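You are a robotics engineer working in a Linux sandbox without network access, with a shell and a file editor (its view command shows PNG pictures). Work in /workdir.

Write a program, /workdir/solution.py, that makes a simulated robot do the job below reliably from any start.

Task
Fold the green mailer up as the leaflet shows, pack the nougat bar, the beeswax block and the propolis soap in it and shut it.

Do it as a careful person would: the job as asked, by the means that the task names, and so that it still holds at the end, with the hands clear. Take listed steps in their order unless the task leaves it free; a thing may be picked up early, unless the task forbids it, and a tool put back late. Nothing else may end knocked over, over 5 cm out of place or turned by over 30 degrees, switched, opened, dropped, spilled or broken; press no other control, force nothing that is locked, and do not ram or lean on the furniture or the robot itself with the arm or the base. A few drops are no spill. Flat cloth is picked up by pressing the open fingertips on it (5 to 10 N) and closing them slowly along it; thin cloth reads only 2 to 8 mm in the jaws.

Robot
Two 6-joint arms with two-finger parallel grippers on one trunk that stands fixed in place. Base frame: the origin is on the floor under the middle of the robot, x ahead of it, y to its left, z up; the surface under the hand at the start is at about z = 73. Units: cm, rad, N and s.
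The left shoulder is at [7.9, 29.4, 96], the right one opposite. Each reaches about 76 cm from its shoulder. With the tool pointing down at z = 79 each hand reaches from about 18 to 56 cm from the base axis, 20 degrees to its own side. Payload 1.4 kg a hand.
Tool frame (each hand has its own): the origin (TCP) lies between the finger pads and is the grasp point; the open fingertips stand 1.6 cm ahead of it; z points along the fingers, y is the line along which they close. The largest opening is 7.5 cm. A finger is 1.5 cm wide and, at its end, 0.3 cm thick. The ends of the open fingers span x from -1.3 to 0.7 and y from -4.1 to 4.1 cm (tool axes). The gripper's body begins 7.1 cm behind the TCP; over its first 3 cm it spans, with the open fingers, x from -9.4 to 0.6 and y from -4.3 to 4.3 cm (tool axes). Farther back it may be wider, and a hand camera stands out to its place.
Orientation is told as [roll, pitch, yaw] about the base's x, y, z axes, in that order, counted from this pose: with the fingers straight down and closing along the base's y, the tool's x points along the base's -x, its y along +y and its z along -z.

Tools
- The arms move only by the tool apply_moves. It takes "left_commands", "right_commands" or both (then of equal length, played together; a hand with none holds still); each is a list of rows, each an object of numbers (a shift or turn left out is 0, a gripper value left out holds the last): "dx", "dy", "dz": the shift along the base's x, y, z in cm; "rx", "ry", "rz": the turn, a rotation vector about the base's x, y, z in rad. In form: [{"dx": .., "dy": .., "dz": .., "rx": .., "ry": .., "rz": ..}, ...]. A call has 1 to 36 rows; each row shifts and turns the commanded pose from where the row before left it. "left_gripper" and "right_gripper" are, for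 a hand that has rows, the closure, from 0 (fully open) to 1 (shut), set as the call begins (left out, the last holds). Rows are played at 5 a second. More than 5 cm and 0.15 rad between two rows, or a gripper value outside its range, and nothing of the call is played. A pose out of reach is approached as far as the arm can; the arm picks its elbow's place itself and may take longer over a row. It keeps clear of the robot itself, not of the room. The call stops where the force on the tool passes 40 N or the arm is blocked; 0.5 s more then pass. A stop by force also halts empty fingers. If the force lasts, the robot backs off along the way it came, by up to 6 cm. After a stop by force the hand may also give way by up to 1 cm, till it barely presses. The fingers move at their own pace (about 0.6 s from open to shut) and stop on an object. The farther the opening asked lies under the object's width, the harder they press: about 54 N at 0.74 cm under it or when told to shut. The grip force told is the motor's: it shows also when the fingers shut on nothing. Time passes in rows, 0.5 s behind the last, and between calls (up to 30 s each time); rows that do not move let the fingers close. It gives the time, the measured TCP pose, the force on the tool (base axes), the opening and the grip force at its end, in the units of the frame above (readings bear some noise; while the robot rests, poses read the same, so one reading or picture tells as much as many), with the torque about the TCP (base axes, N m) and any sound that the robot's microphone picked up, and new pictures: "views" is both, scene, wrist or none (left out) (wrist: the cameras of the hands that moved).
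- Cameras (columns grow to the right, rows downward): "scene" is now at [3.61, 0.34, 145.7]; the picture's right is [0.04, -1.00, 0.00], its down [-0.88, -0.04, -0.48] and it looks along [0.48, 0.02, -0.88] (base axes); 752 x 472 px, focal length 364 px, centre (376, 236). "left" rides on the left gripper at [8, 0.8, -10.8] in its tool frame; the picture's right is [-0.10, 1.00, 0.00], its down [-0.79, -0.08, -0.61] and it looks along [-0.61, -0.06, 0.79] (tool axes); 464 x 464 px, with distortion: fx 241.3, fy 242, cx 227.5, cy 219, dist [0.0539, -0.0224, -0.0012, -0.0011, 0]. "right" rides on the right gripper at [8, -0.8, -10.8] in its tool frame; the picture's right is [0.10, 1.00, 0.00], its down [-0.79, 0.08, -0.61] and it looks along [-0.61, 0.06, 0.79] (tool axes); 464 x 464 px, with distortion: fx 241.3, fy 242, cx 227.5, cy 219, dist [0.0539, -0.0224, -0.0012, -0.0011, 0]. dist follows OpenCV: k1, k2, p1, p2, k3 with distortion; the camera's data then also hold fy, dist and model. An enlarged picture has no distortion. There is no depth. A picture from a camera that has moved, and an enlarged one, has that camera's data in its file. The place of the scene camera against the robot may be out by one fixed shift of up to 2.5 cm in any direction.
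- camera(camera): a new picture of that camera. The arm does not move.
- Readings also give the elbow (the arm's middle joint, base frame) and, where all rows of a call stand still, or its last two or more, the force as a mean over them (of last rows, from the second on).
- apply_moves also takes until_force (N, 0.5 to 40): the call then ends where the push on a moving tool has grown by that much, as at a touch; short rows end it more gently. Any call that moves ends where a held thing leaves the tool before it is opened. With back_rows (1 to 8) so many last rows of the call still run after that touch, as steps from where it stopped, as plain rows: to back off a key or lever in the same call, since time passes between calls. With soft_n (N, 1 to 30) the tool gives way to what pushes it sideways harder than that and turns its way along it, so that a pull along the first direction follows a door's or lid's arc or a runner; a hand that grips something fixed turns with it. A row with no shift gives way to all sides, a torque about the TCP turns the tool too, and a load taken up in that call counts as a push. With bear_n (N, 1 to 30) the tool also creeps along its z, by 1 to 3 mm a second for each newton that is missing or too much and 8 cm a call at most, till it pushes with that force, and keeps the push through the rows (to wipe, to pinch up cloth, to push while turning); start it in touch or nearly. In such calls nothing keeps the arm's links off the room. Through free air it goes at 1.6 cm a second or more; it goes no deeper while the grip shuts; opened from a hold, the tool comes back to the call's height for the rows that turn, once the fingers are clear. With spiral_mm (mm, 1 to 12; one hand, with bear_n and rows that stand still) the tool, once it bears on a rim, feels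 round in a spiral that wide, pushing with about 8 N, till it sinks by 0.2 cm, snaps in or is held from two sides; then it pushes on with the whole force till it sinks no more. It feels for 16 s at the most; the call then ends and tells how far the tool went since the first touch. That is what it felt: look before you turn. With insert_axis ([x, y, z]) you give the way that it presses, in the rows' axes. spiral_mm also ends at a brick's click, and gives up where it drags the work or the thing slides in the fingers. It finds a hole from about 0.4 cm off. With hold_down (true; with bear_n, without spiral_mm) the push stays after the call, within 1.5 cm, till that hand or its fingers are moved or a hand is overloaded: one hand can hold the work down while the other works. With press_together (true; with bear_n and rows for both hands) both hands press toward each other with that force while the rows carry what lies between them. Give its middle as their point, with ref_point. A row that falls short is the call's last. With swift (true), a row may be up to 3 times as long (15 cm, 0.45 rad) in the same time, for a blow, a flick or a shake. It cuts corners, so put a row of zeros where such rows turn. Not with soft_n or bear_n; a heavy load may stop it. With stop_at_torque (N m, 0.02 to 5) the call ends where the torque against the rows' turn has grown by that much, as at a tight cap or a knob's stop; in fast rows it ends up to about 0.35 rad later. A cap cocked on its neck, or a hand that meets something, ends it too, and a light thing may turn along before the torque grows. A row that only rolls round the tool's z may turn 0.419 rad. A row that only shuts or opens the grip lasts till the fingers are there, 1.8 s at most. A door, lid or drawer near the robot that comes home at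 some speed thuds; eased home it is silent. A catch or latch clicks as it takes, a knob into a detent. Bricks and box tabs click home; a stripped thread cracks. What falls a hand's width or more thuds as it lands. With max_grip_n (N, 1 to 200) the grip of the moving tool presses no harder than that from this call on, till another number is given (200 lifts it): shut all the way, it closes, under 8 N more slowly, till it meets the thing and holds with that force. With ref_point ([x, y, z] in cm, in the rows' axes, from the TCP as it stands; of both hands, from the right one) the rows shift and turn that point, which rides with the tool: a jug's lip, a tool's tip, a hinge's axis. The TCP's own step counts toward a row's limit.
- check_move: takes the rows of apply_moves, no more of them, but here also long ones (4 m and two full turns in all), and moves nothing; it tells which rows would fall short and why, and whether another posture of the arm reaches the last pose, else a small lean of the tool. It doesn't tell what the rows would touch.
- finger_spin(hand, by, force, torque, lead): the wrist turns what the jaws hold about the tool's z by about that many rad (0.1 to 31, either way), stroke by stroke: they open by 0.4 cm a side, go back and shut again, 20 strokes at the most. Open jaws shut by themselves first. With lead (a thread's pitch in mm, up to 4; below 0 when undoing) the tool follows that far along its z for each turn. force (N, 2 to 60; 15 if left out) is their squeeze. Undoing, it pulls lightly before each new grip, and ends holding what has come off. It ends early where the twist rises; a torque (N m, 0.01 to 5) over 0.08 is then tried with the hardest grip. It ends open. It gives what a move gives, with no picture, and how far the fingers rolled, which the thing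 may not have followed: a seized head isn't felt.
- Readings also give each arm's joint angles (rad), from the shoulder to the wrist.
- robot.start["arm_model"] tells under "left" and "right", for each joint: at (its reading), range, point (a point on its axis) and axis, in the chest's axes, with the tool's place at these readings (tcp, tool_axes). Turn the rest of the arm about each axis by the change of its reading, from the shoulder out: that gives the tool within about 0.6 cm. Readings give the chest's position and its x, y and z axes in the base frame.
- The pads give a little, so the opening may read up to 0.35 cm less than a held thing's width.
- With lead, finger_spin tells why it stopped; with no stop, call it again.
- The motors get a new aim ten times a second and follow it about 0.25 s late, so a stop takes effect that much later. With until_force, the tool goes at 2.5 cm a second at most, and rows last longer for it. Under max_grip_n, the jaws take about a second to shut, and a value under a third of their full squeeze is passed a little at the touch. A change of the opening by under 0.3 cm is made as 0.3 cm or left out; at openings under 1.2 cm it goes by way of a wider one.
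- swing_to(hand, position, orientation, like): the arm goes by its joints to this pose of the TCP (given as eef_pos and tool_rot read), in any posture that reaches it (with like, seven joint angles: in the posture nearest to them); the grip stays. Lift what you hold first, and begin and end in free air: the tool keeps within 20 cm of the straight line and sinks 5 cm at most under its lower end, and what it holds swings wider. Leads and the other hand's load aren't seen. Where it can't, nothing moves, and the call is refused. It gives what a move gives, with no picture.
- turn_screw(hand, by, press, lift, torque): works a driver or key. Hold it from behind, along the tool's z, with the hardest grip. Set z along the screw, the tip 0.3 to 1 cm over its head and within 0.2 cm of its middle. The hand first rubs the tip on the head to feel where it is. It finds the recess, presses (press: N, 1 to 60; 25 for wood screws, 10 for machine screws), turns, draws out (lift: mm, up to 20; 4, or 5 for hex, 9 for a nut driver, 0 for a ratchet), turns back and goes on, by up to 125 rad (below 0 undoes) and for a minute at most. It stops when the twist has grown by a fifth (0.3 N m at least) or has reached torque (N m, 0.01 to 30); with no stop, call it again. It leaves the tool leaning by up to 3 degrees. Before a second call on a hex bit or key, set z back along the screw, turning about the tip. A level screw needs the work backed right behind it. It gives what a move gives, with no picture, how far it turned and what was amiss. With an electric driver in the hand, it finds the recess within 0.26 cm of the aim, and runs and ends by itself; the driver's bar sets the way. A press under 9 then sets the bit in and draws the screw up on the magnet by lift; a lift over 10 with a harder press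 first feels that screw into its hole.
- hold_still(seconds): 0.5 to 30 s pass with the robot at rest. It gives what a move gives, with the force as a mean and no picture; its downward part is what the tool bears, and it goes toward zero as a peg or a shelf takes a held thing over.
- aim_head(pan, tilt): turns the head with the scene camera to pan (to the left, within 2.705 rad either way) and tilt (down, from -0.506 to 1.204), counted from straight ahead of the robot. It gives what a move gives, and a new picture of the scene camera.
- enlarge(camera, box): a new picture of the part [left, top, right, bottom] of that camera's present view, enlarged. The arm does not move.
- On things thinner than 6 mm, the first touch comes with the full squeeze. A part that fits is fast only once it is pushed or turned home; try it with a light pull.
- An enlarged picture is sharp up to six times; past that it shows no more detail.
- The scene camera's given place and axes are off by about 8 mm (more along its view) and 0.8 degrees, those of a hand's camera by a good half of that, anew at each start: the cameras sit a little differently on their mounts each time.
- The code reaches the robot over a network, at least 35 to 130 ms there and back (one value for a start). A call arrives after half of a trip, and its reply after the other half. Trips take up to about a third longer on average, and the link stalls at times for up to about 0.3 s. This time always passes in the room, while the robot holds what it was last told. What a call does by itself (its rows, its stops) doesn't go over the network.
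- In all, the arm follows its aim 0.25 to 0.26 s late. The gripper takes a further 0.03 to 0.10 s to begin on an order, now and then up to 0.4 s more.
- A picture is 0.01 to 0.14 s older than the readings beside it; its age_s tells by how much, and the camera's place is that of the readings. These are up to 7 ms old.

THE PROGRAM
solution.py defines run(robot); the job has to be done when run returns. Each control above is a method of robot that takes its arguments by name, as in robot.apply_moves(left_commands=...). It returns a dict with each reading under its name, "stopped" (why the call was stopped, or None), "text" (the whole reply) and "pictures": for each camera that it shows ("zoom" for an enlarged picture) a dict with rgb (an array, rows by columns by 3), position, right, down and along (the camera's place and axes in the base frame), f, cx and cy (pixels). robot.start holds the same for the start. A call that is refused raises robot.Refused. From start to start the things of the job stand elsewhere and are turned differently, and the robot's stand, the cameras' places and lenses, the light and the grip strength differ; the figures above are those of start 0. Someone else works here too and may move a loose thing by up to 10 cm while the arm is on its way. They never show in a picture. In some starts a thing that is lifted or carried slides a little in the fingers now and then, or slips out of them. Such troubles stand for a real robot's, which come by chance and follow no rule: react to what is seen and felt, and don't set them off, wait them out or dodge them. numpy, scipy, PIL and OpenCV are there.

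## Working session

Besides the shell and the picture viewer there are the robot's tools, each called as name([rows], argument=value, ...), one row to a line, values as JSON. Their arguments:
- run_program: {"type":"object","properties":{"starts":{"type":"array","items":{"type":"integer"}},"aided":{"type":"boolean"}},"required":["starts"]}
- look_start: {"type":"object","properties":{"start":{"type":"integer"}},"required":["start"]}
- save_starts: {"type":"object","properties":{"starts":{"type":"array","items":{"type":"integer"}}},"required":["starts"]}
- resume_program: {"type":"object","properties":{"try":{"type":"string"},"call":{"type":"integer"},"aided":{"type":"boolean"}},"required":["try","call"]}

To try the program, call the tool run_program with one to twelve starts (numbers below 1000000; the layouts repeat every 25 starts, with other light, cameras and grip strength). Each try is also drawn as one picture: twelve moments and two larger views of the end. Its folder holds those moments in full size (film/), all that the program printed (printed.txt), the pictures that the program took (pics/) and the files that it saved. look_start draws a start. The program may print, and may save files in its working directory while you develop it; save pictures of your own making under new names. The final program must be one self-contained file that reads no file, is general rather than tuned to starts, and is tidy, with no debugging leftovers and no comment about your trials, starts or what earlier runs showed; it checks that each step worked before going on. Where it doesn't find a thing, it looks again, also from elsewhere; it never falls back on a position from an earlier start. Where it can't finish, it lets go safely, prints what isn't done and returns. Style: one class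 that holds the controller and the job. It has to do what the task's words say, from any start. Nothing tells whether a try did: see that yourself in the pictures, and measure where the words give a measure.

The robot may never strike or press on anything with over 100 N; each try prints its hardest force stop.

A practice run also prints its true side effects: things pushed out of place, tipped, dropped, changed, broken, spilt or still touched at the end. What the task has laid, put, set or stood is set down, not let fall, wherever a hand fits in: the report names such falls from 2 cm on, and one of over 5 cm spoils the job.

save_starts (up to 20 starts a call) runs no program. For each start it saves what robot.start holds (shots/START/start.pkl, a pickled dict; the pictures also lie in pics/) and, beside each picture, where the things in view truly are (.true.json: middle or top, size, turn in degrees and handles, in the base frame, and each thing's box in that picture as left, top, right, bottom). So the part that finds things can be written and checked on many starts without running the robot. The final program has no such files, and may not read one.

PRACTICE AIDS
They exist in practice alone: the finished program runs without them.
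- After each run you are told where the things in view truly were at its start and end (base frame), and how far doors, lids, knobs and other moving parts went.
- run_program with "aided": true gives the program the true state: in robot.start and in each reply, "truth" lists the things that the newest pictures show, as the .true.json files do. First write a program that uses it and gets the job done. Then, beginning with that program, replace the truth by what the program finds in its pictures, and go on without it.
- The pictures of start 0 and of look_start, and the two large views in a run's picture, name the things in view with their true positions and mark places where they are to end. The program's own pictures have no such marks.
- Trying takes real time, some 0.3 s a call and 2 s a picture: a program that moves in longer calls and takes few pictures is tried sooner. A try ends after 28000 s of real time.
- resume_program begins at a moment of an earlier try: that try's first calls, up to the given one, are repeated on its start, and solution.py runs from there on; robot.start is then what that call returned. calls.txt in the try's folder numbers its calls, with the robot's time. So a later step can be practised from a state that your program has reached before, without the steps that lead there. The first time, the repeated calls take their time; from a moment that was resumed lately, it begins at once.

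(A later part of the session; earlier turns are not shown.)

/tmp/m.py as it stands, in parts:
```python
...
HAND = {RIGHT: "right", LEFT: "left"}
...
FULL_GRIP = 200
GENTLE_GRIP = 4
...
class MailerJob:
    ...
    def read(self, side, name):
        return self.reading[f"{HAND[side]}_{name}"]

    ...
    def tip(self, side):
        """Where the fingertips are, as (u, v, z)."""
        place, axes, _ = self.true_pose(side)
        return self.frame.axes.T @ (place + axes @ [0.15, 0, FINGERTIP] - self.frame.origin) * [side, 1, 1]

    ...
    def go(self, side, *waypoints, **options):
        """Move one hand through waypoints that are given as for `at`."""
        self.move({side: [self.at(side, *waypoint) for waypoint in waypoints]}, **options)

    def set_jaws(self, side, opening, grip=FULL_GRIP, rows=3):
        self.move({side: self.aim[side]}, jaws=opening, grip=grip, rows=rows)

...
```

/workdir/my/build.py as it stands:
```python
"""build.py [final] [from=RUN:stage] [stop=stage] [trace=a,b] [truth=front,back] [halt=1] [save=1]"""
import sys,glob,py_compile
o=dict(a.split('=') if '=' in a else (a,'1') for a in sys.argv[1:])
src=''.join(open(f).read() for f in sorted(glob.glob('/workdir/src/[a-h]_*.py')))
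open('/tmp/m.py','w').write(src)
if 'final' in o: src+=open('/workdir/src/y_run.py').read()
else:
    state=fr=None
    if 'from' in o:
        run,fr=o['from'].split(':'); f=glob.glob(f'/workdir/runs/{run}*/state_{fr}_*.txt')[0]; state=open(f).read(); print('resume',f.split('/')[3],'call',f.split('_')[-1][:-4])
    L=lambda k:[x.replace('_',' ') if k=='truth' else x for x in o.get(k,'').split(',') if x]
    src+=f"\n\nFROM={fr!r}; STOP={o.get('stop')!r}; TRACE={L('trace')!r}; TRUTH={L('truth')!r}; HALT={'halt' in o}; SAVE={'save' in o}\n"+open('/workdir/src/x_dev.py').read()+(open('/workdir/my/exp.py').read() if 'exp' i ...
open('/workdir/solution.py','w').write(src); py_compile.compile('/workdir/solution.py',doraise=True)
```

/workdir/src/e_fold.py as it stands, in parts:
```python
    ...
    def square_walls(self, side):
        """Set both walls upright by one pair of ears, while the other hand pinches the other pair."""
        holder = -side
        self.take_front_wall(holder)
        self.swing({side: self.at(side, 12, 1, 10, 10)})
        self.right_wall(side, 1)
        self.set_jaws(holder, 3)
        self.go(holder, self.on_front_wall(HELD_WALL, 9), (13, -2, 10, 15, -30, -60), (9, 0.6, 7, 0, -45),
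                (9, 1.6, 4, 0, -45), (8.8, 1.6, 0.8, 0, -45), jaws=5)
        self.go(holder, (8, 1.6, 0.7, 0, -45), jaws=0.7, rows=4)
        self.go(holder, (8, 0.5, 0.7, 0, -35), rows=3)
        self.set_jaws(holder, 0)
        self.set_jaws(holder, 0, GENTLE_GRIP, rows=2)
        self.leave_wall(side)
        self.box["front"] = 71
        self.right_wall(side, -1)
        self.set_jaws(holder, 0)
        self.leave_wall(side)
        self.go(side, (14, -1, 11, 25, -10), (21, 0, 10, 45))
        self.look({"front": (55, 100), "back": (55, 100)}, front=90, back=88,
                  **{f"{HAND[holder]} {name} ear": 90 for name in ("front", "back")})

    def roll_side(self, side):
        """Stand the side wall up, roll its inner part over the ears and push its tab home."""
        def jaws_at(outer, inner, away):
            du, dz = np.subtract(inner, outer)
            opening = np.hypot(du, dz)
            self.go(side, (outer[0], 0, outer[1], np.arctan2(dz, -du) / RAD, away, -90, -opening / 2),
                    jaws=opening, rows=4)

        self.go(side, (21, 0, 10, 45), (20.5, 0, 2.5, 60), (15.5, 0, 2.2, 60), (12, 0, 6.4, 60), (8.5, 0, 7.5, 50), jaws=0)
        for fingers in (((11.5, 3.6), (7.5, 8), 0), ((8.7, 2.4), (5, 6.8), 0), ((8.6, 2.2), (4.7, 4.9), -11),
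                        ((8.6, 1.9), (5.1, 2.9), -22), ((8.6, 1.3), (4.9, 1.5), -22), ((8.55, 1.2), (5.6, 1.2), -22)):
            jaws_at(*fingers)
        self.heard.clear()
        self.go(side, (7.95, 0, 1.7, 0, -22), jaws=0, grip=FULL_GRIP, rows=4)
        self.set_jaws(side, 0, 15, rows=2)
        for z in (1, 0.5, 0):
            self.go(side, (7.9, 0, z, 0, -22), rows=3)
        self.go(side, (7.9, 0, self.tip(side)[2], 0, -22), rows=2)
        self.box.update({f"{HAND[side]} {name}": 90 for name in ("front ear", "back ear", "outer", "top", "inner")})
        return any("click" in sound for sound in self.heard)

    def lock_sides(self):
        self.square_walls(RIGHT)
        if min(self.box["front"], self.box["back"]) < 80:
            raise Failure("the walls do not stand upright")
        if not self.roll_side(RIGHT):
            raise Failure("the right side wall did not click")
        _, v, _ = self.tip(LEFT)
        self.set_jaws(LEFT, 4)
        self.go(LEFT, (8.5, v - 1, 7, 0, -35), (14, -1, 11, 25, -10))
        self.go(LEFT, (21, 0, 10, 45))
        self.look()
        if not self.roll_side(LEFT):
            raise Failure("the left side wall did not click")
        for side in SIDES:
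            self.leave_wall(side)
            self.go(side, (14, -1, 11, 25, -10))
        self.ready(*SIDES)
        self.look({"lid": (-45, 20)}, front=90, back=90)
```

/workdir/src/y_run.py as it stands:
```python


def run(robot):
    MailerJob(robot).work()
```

```bash
cd /workdir && python - <<'E'
p='/workdir/src/e_fold.py'; s=open(p).read()
s=s.replace('''        self.go(holder, (8, 0.5, 0.7, 0, -35), rows=3)
        self.set_jaws(holder, 0)
        self.set_jaws(holder, 0, GENTLE_GRIP, rows=2)
''','''        self.go(holder, (8, 0.4, 0.7, 0, -35), rows=3)
        self.set_jaws(holder, 0)
        self.set_jaws(holder, 0, 24, rows=2)
''')
a=s.index("        self.heard.clear()"); b=s.index("    def lock_sides")
s=s[:a]+'''        self.box.update({f"{HAND[side]} {name}": 90 for name in ("front ear", "back ear", "outer", "top", "inner")})
        self.heard.clear()
        for squeeze, lowest in ((16, 0), (22, -0.3), (28, -0.4)):
            self.go(side, (7.95, 0, 1.7, 0, -22), jaws=0, grip=FULL_GRIP, rows=4)
            self.set_jaws(side, 0, squeeze, rows=2)
            for z in (1, 0.5, lowest):
                self.go(side, (7.9, 0, z, 0, -22), rows=3)
            self.go(side, (7.9, 0, self.tip(side)[2], 0, -22), rows=2)
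            if any("click" in sound for sound in self.heard):
                return True
            self.set_jaws(side, 1.8)
            self.go(side, (7.9, 0, 1.7, 0, -22))
        return False

'''+s[b:]
open(p,'w').write(s)
E
python my/build.py halt from=086:lock_sides trace=roll_side truth=right_outer,right_top,right_inner,left_top,left_inner stop=pack_goods
```

```text
resume 086_start40 call 227
```

resume_program(try="086_start40", call=227, aided=true)

```text
start 40: the program ran to its end; ended at 431 s after 110 calls; force stops 0; side effects: none; picture: runs/090_start40/film.png
truly, at the start (base frame, cm): green mailer middle [45.6, -4.2, 73.1], turned -12.0 degrees; nougat bar middle [41.9, 25.3, 73.8], turned 0.0 degrees; green mailer inside top [45.6, -3.8, 73.3], turned -12.0 degrees; beeswax block middle [56.5, 21.8, 73.8], turned 171.0 degrees; propolis soap middle [33.4, -20.3, 73.9], turned -162.0 degrees; green mailer left front ear middle [34.4, -8.9, 73.1], turned to -0.0 degrees (shut 90.0, open 0.0); green mailer left inner wall middle [29.7, -0.9, 73.1], turned to 0.0 degrees (shut 90.0, open 0.0); green mailer left wall top middle [32.3, -1.5, 73.1], turned to -0.0 degrees (shut 90.0, open 0.0); green mailer left outer wall middle [35.0, -2.0, 73.1], turned to -0.0 degrees (shut 90.0, open 0.0); green mailer left back ear middle [37.2, 4.6, 73.1], turned to 0.0 degrees (shut 90.0, open 0.0); green mailer front wall middle [44.1, -11.0, 73.1], turned to 0.0 degrees (shut 90.0, open 0.0); green mailer back wall middle [47.0, 2.8, 73.1], turned to -0.0 degrees (shut 90.0, open 0.0); green mailer left lid wing middle [39.7, 11.4, 73.1], turned to 0.0 degrees (shut 90.0, open 0.0); green mailer right front ear middle [53.9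, -12.9, 73.1], turned to -0.0 degrees (shut 90.0, open 0.0); green mailer lid middle [48.4, 9.5, 73.1], turned to -0.0 degrees (shut 90.0, open 0.0); green mailer right outer wall middle [56.1, -6.3, 73.1], turned to -0.0 degrees (shut 90.0, open 0.0)
truly, at the end (base frame, cm): green mailer middle [38.7, 0.6, 73.1], turned -89.0 degrees; nougat bar middle [39.2, 37.4, 73.8], turned -15.0 degrees; green mailer inside top [39.1, 0.6, 73.3], turned -89.0 degrees; beeswax block middle [39.2, 49.3, 73.8], turned 165.0 degrees; propolis soap middle [39.5, -36.2, 73.9], turned -164.0 degrees; green mailer left lid wing middle [44.7, 9.6, 82.3], turned to -1.5 degrees (shut 90.0, open 0.0); green mailer right lid wing middle [45.1, -8.2, 82.2], turned to -1.5 degrees (shut 90.0, open 0.0); green mailer right wall top middle [38.8, -7.4, 78.0], turned to 80.8 degrees (shut 90.0, open 0.0); green mailer left wall top middle [38.5, 8.6, 78.0], turned to 87.4 degrees (shut 90.0, open 0.0); green mailer right outer wall middle [38.8, -7.8, 75.6], turned to 89.5 degrees (shut 90.0, open 0.0); green mailer left outer wall middle [38.5, 8.9, 75.6], turned to 89.4 degrees (shut 90.0, open 0.0); green mailer right front ear middle [36.1, -7.5, 75.4], turned to 89.3 degrees (shut 90.0, open 0.0); green mailer left front ear middle [35.8, 8.5, 75.4], turned to 89.3 degrees (shut 90.0, open 0.0); green mailer right inner wall middle [38.8, -7.1, 75.7], turned to 98.2 degrees (shut 90.0, open 0.0); green mailer left inner wall middle [38.5, 8.2, 75.7], turned to 91.7 degrees (shut 90.0, open 0.0); green mailer left back ear middle [41.2, 8.6, 75.4], turned to 89.3 degrees (shut 90.0, open 0.0)
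truly, parts that move: green mailer left front ear turns from 90 (shut) to 0 (open) degrees: -0 at the start, -0 to 90.2 on the way, 89.3 at the end; green mailer left inner wall turns from 90 (shut) to 0 (open) degrees: 0 at the start, 0 to 111.4 on the way, 91.7 at the end; green mailer left wall top turns from 90 (shut) to 0 (open) degrees: -0 at the start, -0 to 99.1 on the way, 87.4 at the end; green mailer left outer wall turns from 90 (shut) to 0 (open) degrees: -0 at the start, -0 to 90.5 on the way, 89.4 at the end; green mailer left back ear turns from 90 (shut) to 0 (open) degrees: 0 at the start, 0 to 90.3 on the way, 89.3 at the end; green mailer front wall turns from 90 (shut) to 0 (open) degrees: 0 at the start, 0 to 92.5 on the way, 89.1 at the end; green mailer back wall turns from 90 (shut) to 0 (open) degrees: -0 at the start, -0 to 89 on the way, 89 at the end; green mailer left lid wing turns from 90 (shut) to 0 (open) degrees: 0 at the start, -4.9 to 0.2 on the way, -1.5 at the end
```

```bash
cd /workdir && cut -c1-200 runs/090*/log.txt | head -60
```

```text
== lock_sides call 227 t 0
 L232 take_front_wall:1166 [39.6,-0.5,-90.8] 0.99 d[0.7,-0.6,-0.8] t1
 L254 square_walls:1263 [40.0,-0.2,-90.2] 0.94 d[0.7,-0.5,-1.2] t3 F=89/91 B=88/88 Lo(40/18)
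  256 roll_side:1274 r[8.2,0.1,7.4] e[-0.3,0.1,-0.1] F[1,0,-2] w0.0 Ro=90 Rt=4 Ri=2 Lt=1 Li=1
  258 roll_side:1277 r[9.1,0.1,6.1] e[-0.4,0.1,0.3] F[2,-3,1] w5.9 Ro=90 Rt=12 Ri=10 Lt=1 Li=1
  260 roll_side:1277 r[6.6,0.4,4.8] e[-0.3,0.4,0.2] F[3,-3,4] w5.9 Ro=90 Rt=45 Ri=12 Lt=1 Li=1
  262 roll_side:1277 r[6.2,0.4,3.9] e[-0.4,0.4,0.3] F[1,0,2] w4.7 Ro=90 Rt=76 Ri=11 Lt=1 Li=1
  264 roll_side:1277 r[6.3,0.5,2.7] e[-0.5,0.5,0.3] F[0,2,3] w3.6 Ro=90 Rt=100 Ri=23 Lt=1 Li=1
  266 roll_side:1277 r[6.3,0.5,1.7] e[-0.4,0.5,0.3] F[3,-2,4] w3.6 Ro=90 Rt=99 Ri=38 Lt=1 Li=1
  268 roll_side:1277 r[6.6,0.5,1.5] e[-0.4,0.5,0.3] F[-1,1,4] w3.0 Ro=90 Rt=99 Ri=50 Lt=1 Li=1
  270 roll_side:1281 r[7.8,0.2,1.7] e[-0.2,0.2,-0.0] F[-2,1,-4] w0.9 Ro=90 Rt=69 Ri=111 Lt=1 Li=1
  272 roll_side:1282 r[7.8,0.2,1.7] e[-0.1,0.2,-0.0] F[-1,1,-3] w0.9 Ro=90 Rt=69 Ri=111 Lt=1 Li=1
  274 roll_side:1284 r[7.9,0.1,1.4] e[-0.0,0.1,0.4] F[3,-6,9] w0.9 Ro=90 Rt=69 Ri=111 Lt=1 Li=1
  276 roll_side:1284 r[7.9,0.2,1.3] e[0.0,0.1,0.8] F[4,-8,21] w0.9 Ro=90 Rt=69 Ri=111 Lt=1 Li=1
  278 roll_side:1284 r[8.0,0.1,1.1] e[0.0,0.1,1.1] F[4,-7,29] w0.9 Ro=90 Rt=69 Ri=111 Lt=1 Li=1
  280 roll_side:1285 r[7.9,0.2,1.4] e[-0.1,0.2,0.3] F[0,-1,8] w0.9 Ro=90 Rt=69 Ri=111 Lt=1 Li=1
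  282 roll_side:1288 r[7.6,0.1,1.4] e[-0.3,0.1,0.3] F[0,-2,3] w1.8 Ro=89 Rt=73 Ri=96 Lt=1 Li=1
  284 roll_side:1289 r[7.7,0.1,1.6] e[-0.2,0.1,-0.1] F[-1,1,-2] w1.8 Ro=89 Rt=73 Ri=95 Lt=1 Li=1
  286 roll_side:1281 r[7.8,-0.1,1.6] e[-0.1,-0.1,-0.1] F[0,0,0] w0.8 Ro=90 Rt=68 Ri=112 Lt=1 Li=1
  288 roll_side:1282 r[7.9,-0.1,1.6] e[-0.1,-0.1,-0.1] F[-1,2,0] w0.9 Ro=90 Rt=68 Ri=112 Lt=1 Li=1
  290 roll_side:1284 r[7.9,-0.2,1.4] e[-0.0,-0.2,0.4] F[4,-7,12] w0.9 Ro=90 Rt=68 Ri=112 Lt=1 Li=1
  292 roll_side:1284 r[8.0,-0.2,1.3] e[0.0,-0.1,0.8] F[4,-6,23] w0.9 Ro=90 Rt=69 Ri=112 Lt=1 Li=1
  heard click roll_side:1284
  294 roll_side:1284 r[8.2,-0.3,0.7] e[0.2,-0.2,1.0] F[4,-7,30] w0.9 Ro=90 Rt=80 Ri=100 Lt=1 Li=1
  296 roll_side:1285 r[8.0,-0.0,1.2] e[0.1,-0.0,0.5] F[1,-4,15] w0.9 Ro=90 Rt=81 Ri=100 Lt=1 Li=1
 L300 lock_sides:1302 [39.5,-0.1,-89.8] 0.92 d[0.8,-0.6,-0.8] Rt(90/81) Ri(90/100)
  302 roll_side:1274 l[8.6,-0.0,7.1] e[0.1,-0.0,-0.4] F[2,-1,-1] w0.0 Ro=90 Rt=81 Ri=99 Lt=3 Li=2
  304 roll_side:1277 l[9.5,0.0,5.8] e[0.0,0.0,-0.1] F[1,-4,2] w6.0 Ro=90 Rt=81 Ri=99 Lt=8 Li=7
  306 roll_side:1277 l[7.1,0.2,4.5] e[0.2,0.2,-0.1] F[4,-1,5] w5.7 Ro=90 Rt=81 Ri=99 Lt=48 Li=11
  308 roll_side:1277 l[6.6,0.3,3.5] e[-0.0,0.3,-0.0] F[2,0,2] w4.8 Ro=90 Rt=81 Ri=99 Lt=81 Li=11
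  310 roll_side:1277 l[6.7,0.4,2.4] e[-0.1,0.4,0.0] F[1,-1,3] w3.7 Ro=90 Rt=81 Ri=99 Lt=99 Li=28
  312 roll_side:1277 l[6.6,0.5,1.4] e[-0.1,0.5,0.0] F[2,-2,3] w3.7 Ro=90 Rt=81 Ri=99 Lt=99 Li=42
  314 roll_side:1277 l[6.9,0.4,1.3] e[-0.1,0.4,0.1] F[1,-1,3] w3.0 Ro=90 Rt=81 Ri=99 Lt=98 Li=52
  316 roll_side:1281 l[8.1,0.3,1.4] e[0.1,0.3,-0.3] F[-3,4,-6] w0.9 Ro=90 Rt=81 Ri=99 Lt=69 Li=111
  318 roll_side:1282 l[8.1,0.3,1.4] e[0.2,0.3,-0.3] F[-3,2,-4] w0.9 Ro=90 Rt=81 Ri=99 Lt=69 Li=111
  320 roll_side:1284 l[8.1,0.2,1.2] e[0.2,0.2,0.2] F[1,-1,9] w0.9 Ro=90 Rt=81 Ri=99 Lt=69 Li=111
  322 roll_side:1284 l[8.1,0.1,1.1] e[0.2,0.1,0.6] F[3,-5,21] w0.9 Ro=90 Rt=81 Ri=99 Lt=70 Li=110
  heard click roll_side:1284
  324 roll_side:1284 l[8.2,0.2,0.8] e[0.3,0.2,0.7] F[3,-6,27] w0.9 Ro=90 Rt=81 Ri=99 Lt=88 Li=93
  326 roll_side:1285 l[8.1,0.3,0.9] e[0.3,0.3,0.1] F[0,-1,9] w0.9 Ro=90 Rt=81 Ri=99 Lt=88 Li=92
 L336 lock_sides:1309 [39.4,0.0,-89.3] 0.99 d[0.7,-0.6,-0.3] Rt(90/81) Ri(90/98)
== pack_goods call 336 t 431.0
END 336 431.0 5
Lfe=89 Lbe=89 Lo=89 Lt=87 Li=92 Lw=-2 Rfe=89 Ro=90 Rt=81 Ri=98 Rw=-2
```

```bash
cd /workdir; ls; wc src/*
```

```text
__pycache__
my
pics
runs
shots
solution.py
src
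start0
  164   891  6282 src/a_head.py
  192  1165 10206 src/b_motion.py
  449  3014 25961 src/c_vision.py
  144   861  7666 src/d_goods.py
  360  2191 18857 src/e_fold.py
  261  1545 13466 src/f_shut.py
   21    68  1188 src/x_collect.py
   98   440  6486 src/x_dev.py
    4     3    46 src/y_run.py
 1693 10178 90158 total
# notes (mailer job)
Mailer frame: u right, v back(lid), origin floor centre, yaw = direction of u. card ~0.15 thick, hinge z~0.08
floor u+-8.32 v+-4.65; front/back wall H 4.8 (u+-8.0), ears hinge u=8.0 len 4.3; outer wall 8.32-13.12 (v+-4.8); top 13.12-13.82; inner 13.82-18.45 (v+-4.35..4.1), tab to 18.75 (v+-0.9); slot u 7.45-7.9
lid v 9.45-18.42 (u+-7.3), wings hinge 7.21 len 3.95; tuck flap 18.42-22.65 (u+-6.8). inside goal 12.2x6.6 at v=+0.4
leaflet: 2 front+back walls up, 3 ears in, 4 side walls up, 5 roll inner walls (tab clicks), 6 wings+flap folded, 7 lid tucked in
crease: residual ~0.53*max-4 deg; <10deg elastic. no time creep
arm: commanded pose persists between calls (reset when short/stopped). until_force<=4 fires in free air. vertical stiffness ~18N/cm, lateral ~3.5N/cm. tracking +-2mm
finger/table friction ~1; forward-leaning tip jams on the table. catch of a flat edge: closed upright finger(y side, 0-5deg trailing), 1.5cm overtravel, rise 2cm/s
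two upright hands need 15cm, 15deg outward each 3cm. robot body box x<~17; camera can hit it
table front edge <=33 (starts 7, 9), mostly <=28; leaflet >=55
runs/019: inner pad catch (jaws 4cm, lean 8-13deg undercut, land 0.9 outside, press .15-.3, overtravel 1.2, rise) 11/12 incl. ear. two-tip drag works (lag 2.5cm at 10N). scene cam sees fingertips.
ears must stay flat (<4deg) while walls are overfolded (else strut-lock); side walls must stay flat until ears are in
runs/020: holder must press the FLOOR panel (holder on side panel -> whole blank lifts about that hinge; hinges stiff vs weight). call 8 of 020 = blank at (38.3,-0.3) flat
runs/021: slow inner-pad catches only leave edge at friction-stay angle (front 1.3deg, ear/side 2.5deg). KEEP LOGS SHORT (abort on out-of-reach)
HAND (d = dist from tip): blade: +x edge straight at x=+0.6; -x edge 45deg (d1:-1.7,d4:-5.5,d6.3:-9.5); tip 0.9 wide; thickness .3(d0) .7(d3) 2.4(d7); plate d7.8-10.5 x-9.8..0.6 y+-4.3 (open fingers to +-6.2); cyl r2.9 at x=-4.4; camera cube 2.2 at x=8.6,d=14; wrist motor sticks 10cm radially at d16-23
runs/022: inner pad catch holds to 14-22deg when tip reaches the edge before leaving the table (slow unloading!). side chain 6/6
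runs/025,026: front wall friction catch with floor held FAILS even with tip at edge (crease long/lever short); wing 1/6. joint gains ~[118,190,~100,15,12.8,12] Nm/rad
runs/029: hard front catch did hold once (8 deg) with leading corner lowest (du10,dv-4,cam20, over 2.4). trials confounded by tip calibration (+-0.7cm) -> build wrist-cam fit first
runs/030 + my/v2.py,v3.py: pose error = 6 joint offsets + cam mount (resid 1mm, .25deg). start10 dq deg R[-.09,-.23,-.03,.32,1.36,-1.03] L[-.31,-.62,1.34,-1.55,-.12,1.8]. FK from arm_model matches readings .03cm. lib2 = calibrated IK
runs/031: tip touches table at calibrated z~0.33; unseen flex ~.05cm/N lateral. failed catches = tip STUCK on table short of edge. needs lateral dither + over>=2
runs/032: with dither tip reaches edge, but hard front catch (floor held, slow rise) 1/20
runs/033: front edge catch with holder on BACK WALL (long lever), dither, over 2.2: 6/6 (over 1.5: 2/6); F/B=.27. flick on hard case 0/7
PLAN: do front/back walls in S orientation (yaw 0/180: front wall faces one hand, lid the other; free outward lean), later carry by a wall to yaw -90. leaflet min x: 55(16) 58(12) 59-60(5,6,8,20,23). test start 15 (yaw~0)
runs/034,035: start15 LEFT arm is really ~6.5deg off (not due to joint limit) -> wrist fit needs coarse +-60px search. far+high+upright hits joint 4 end
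```

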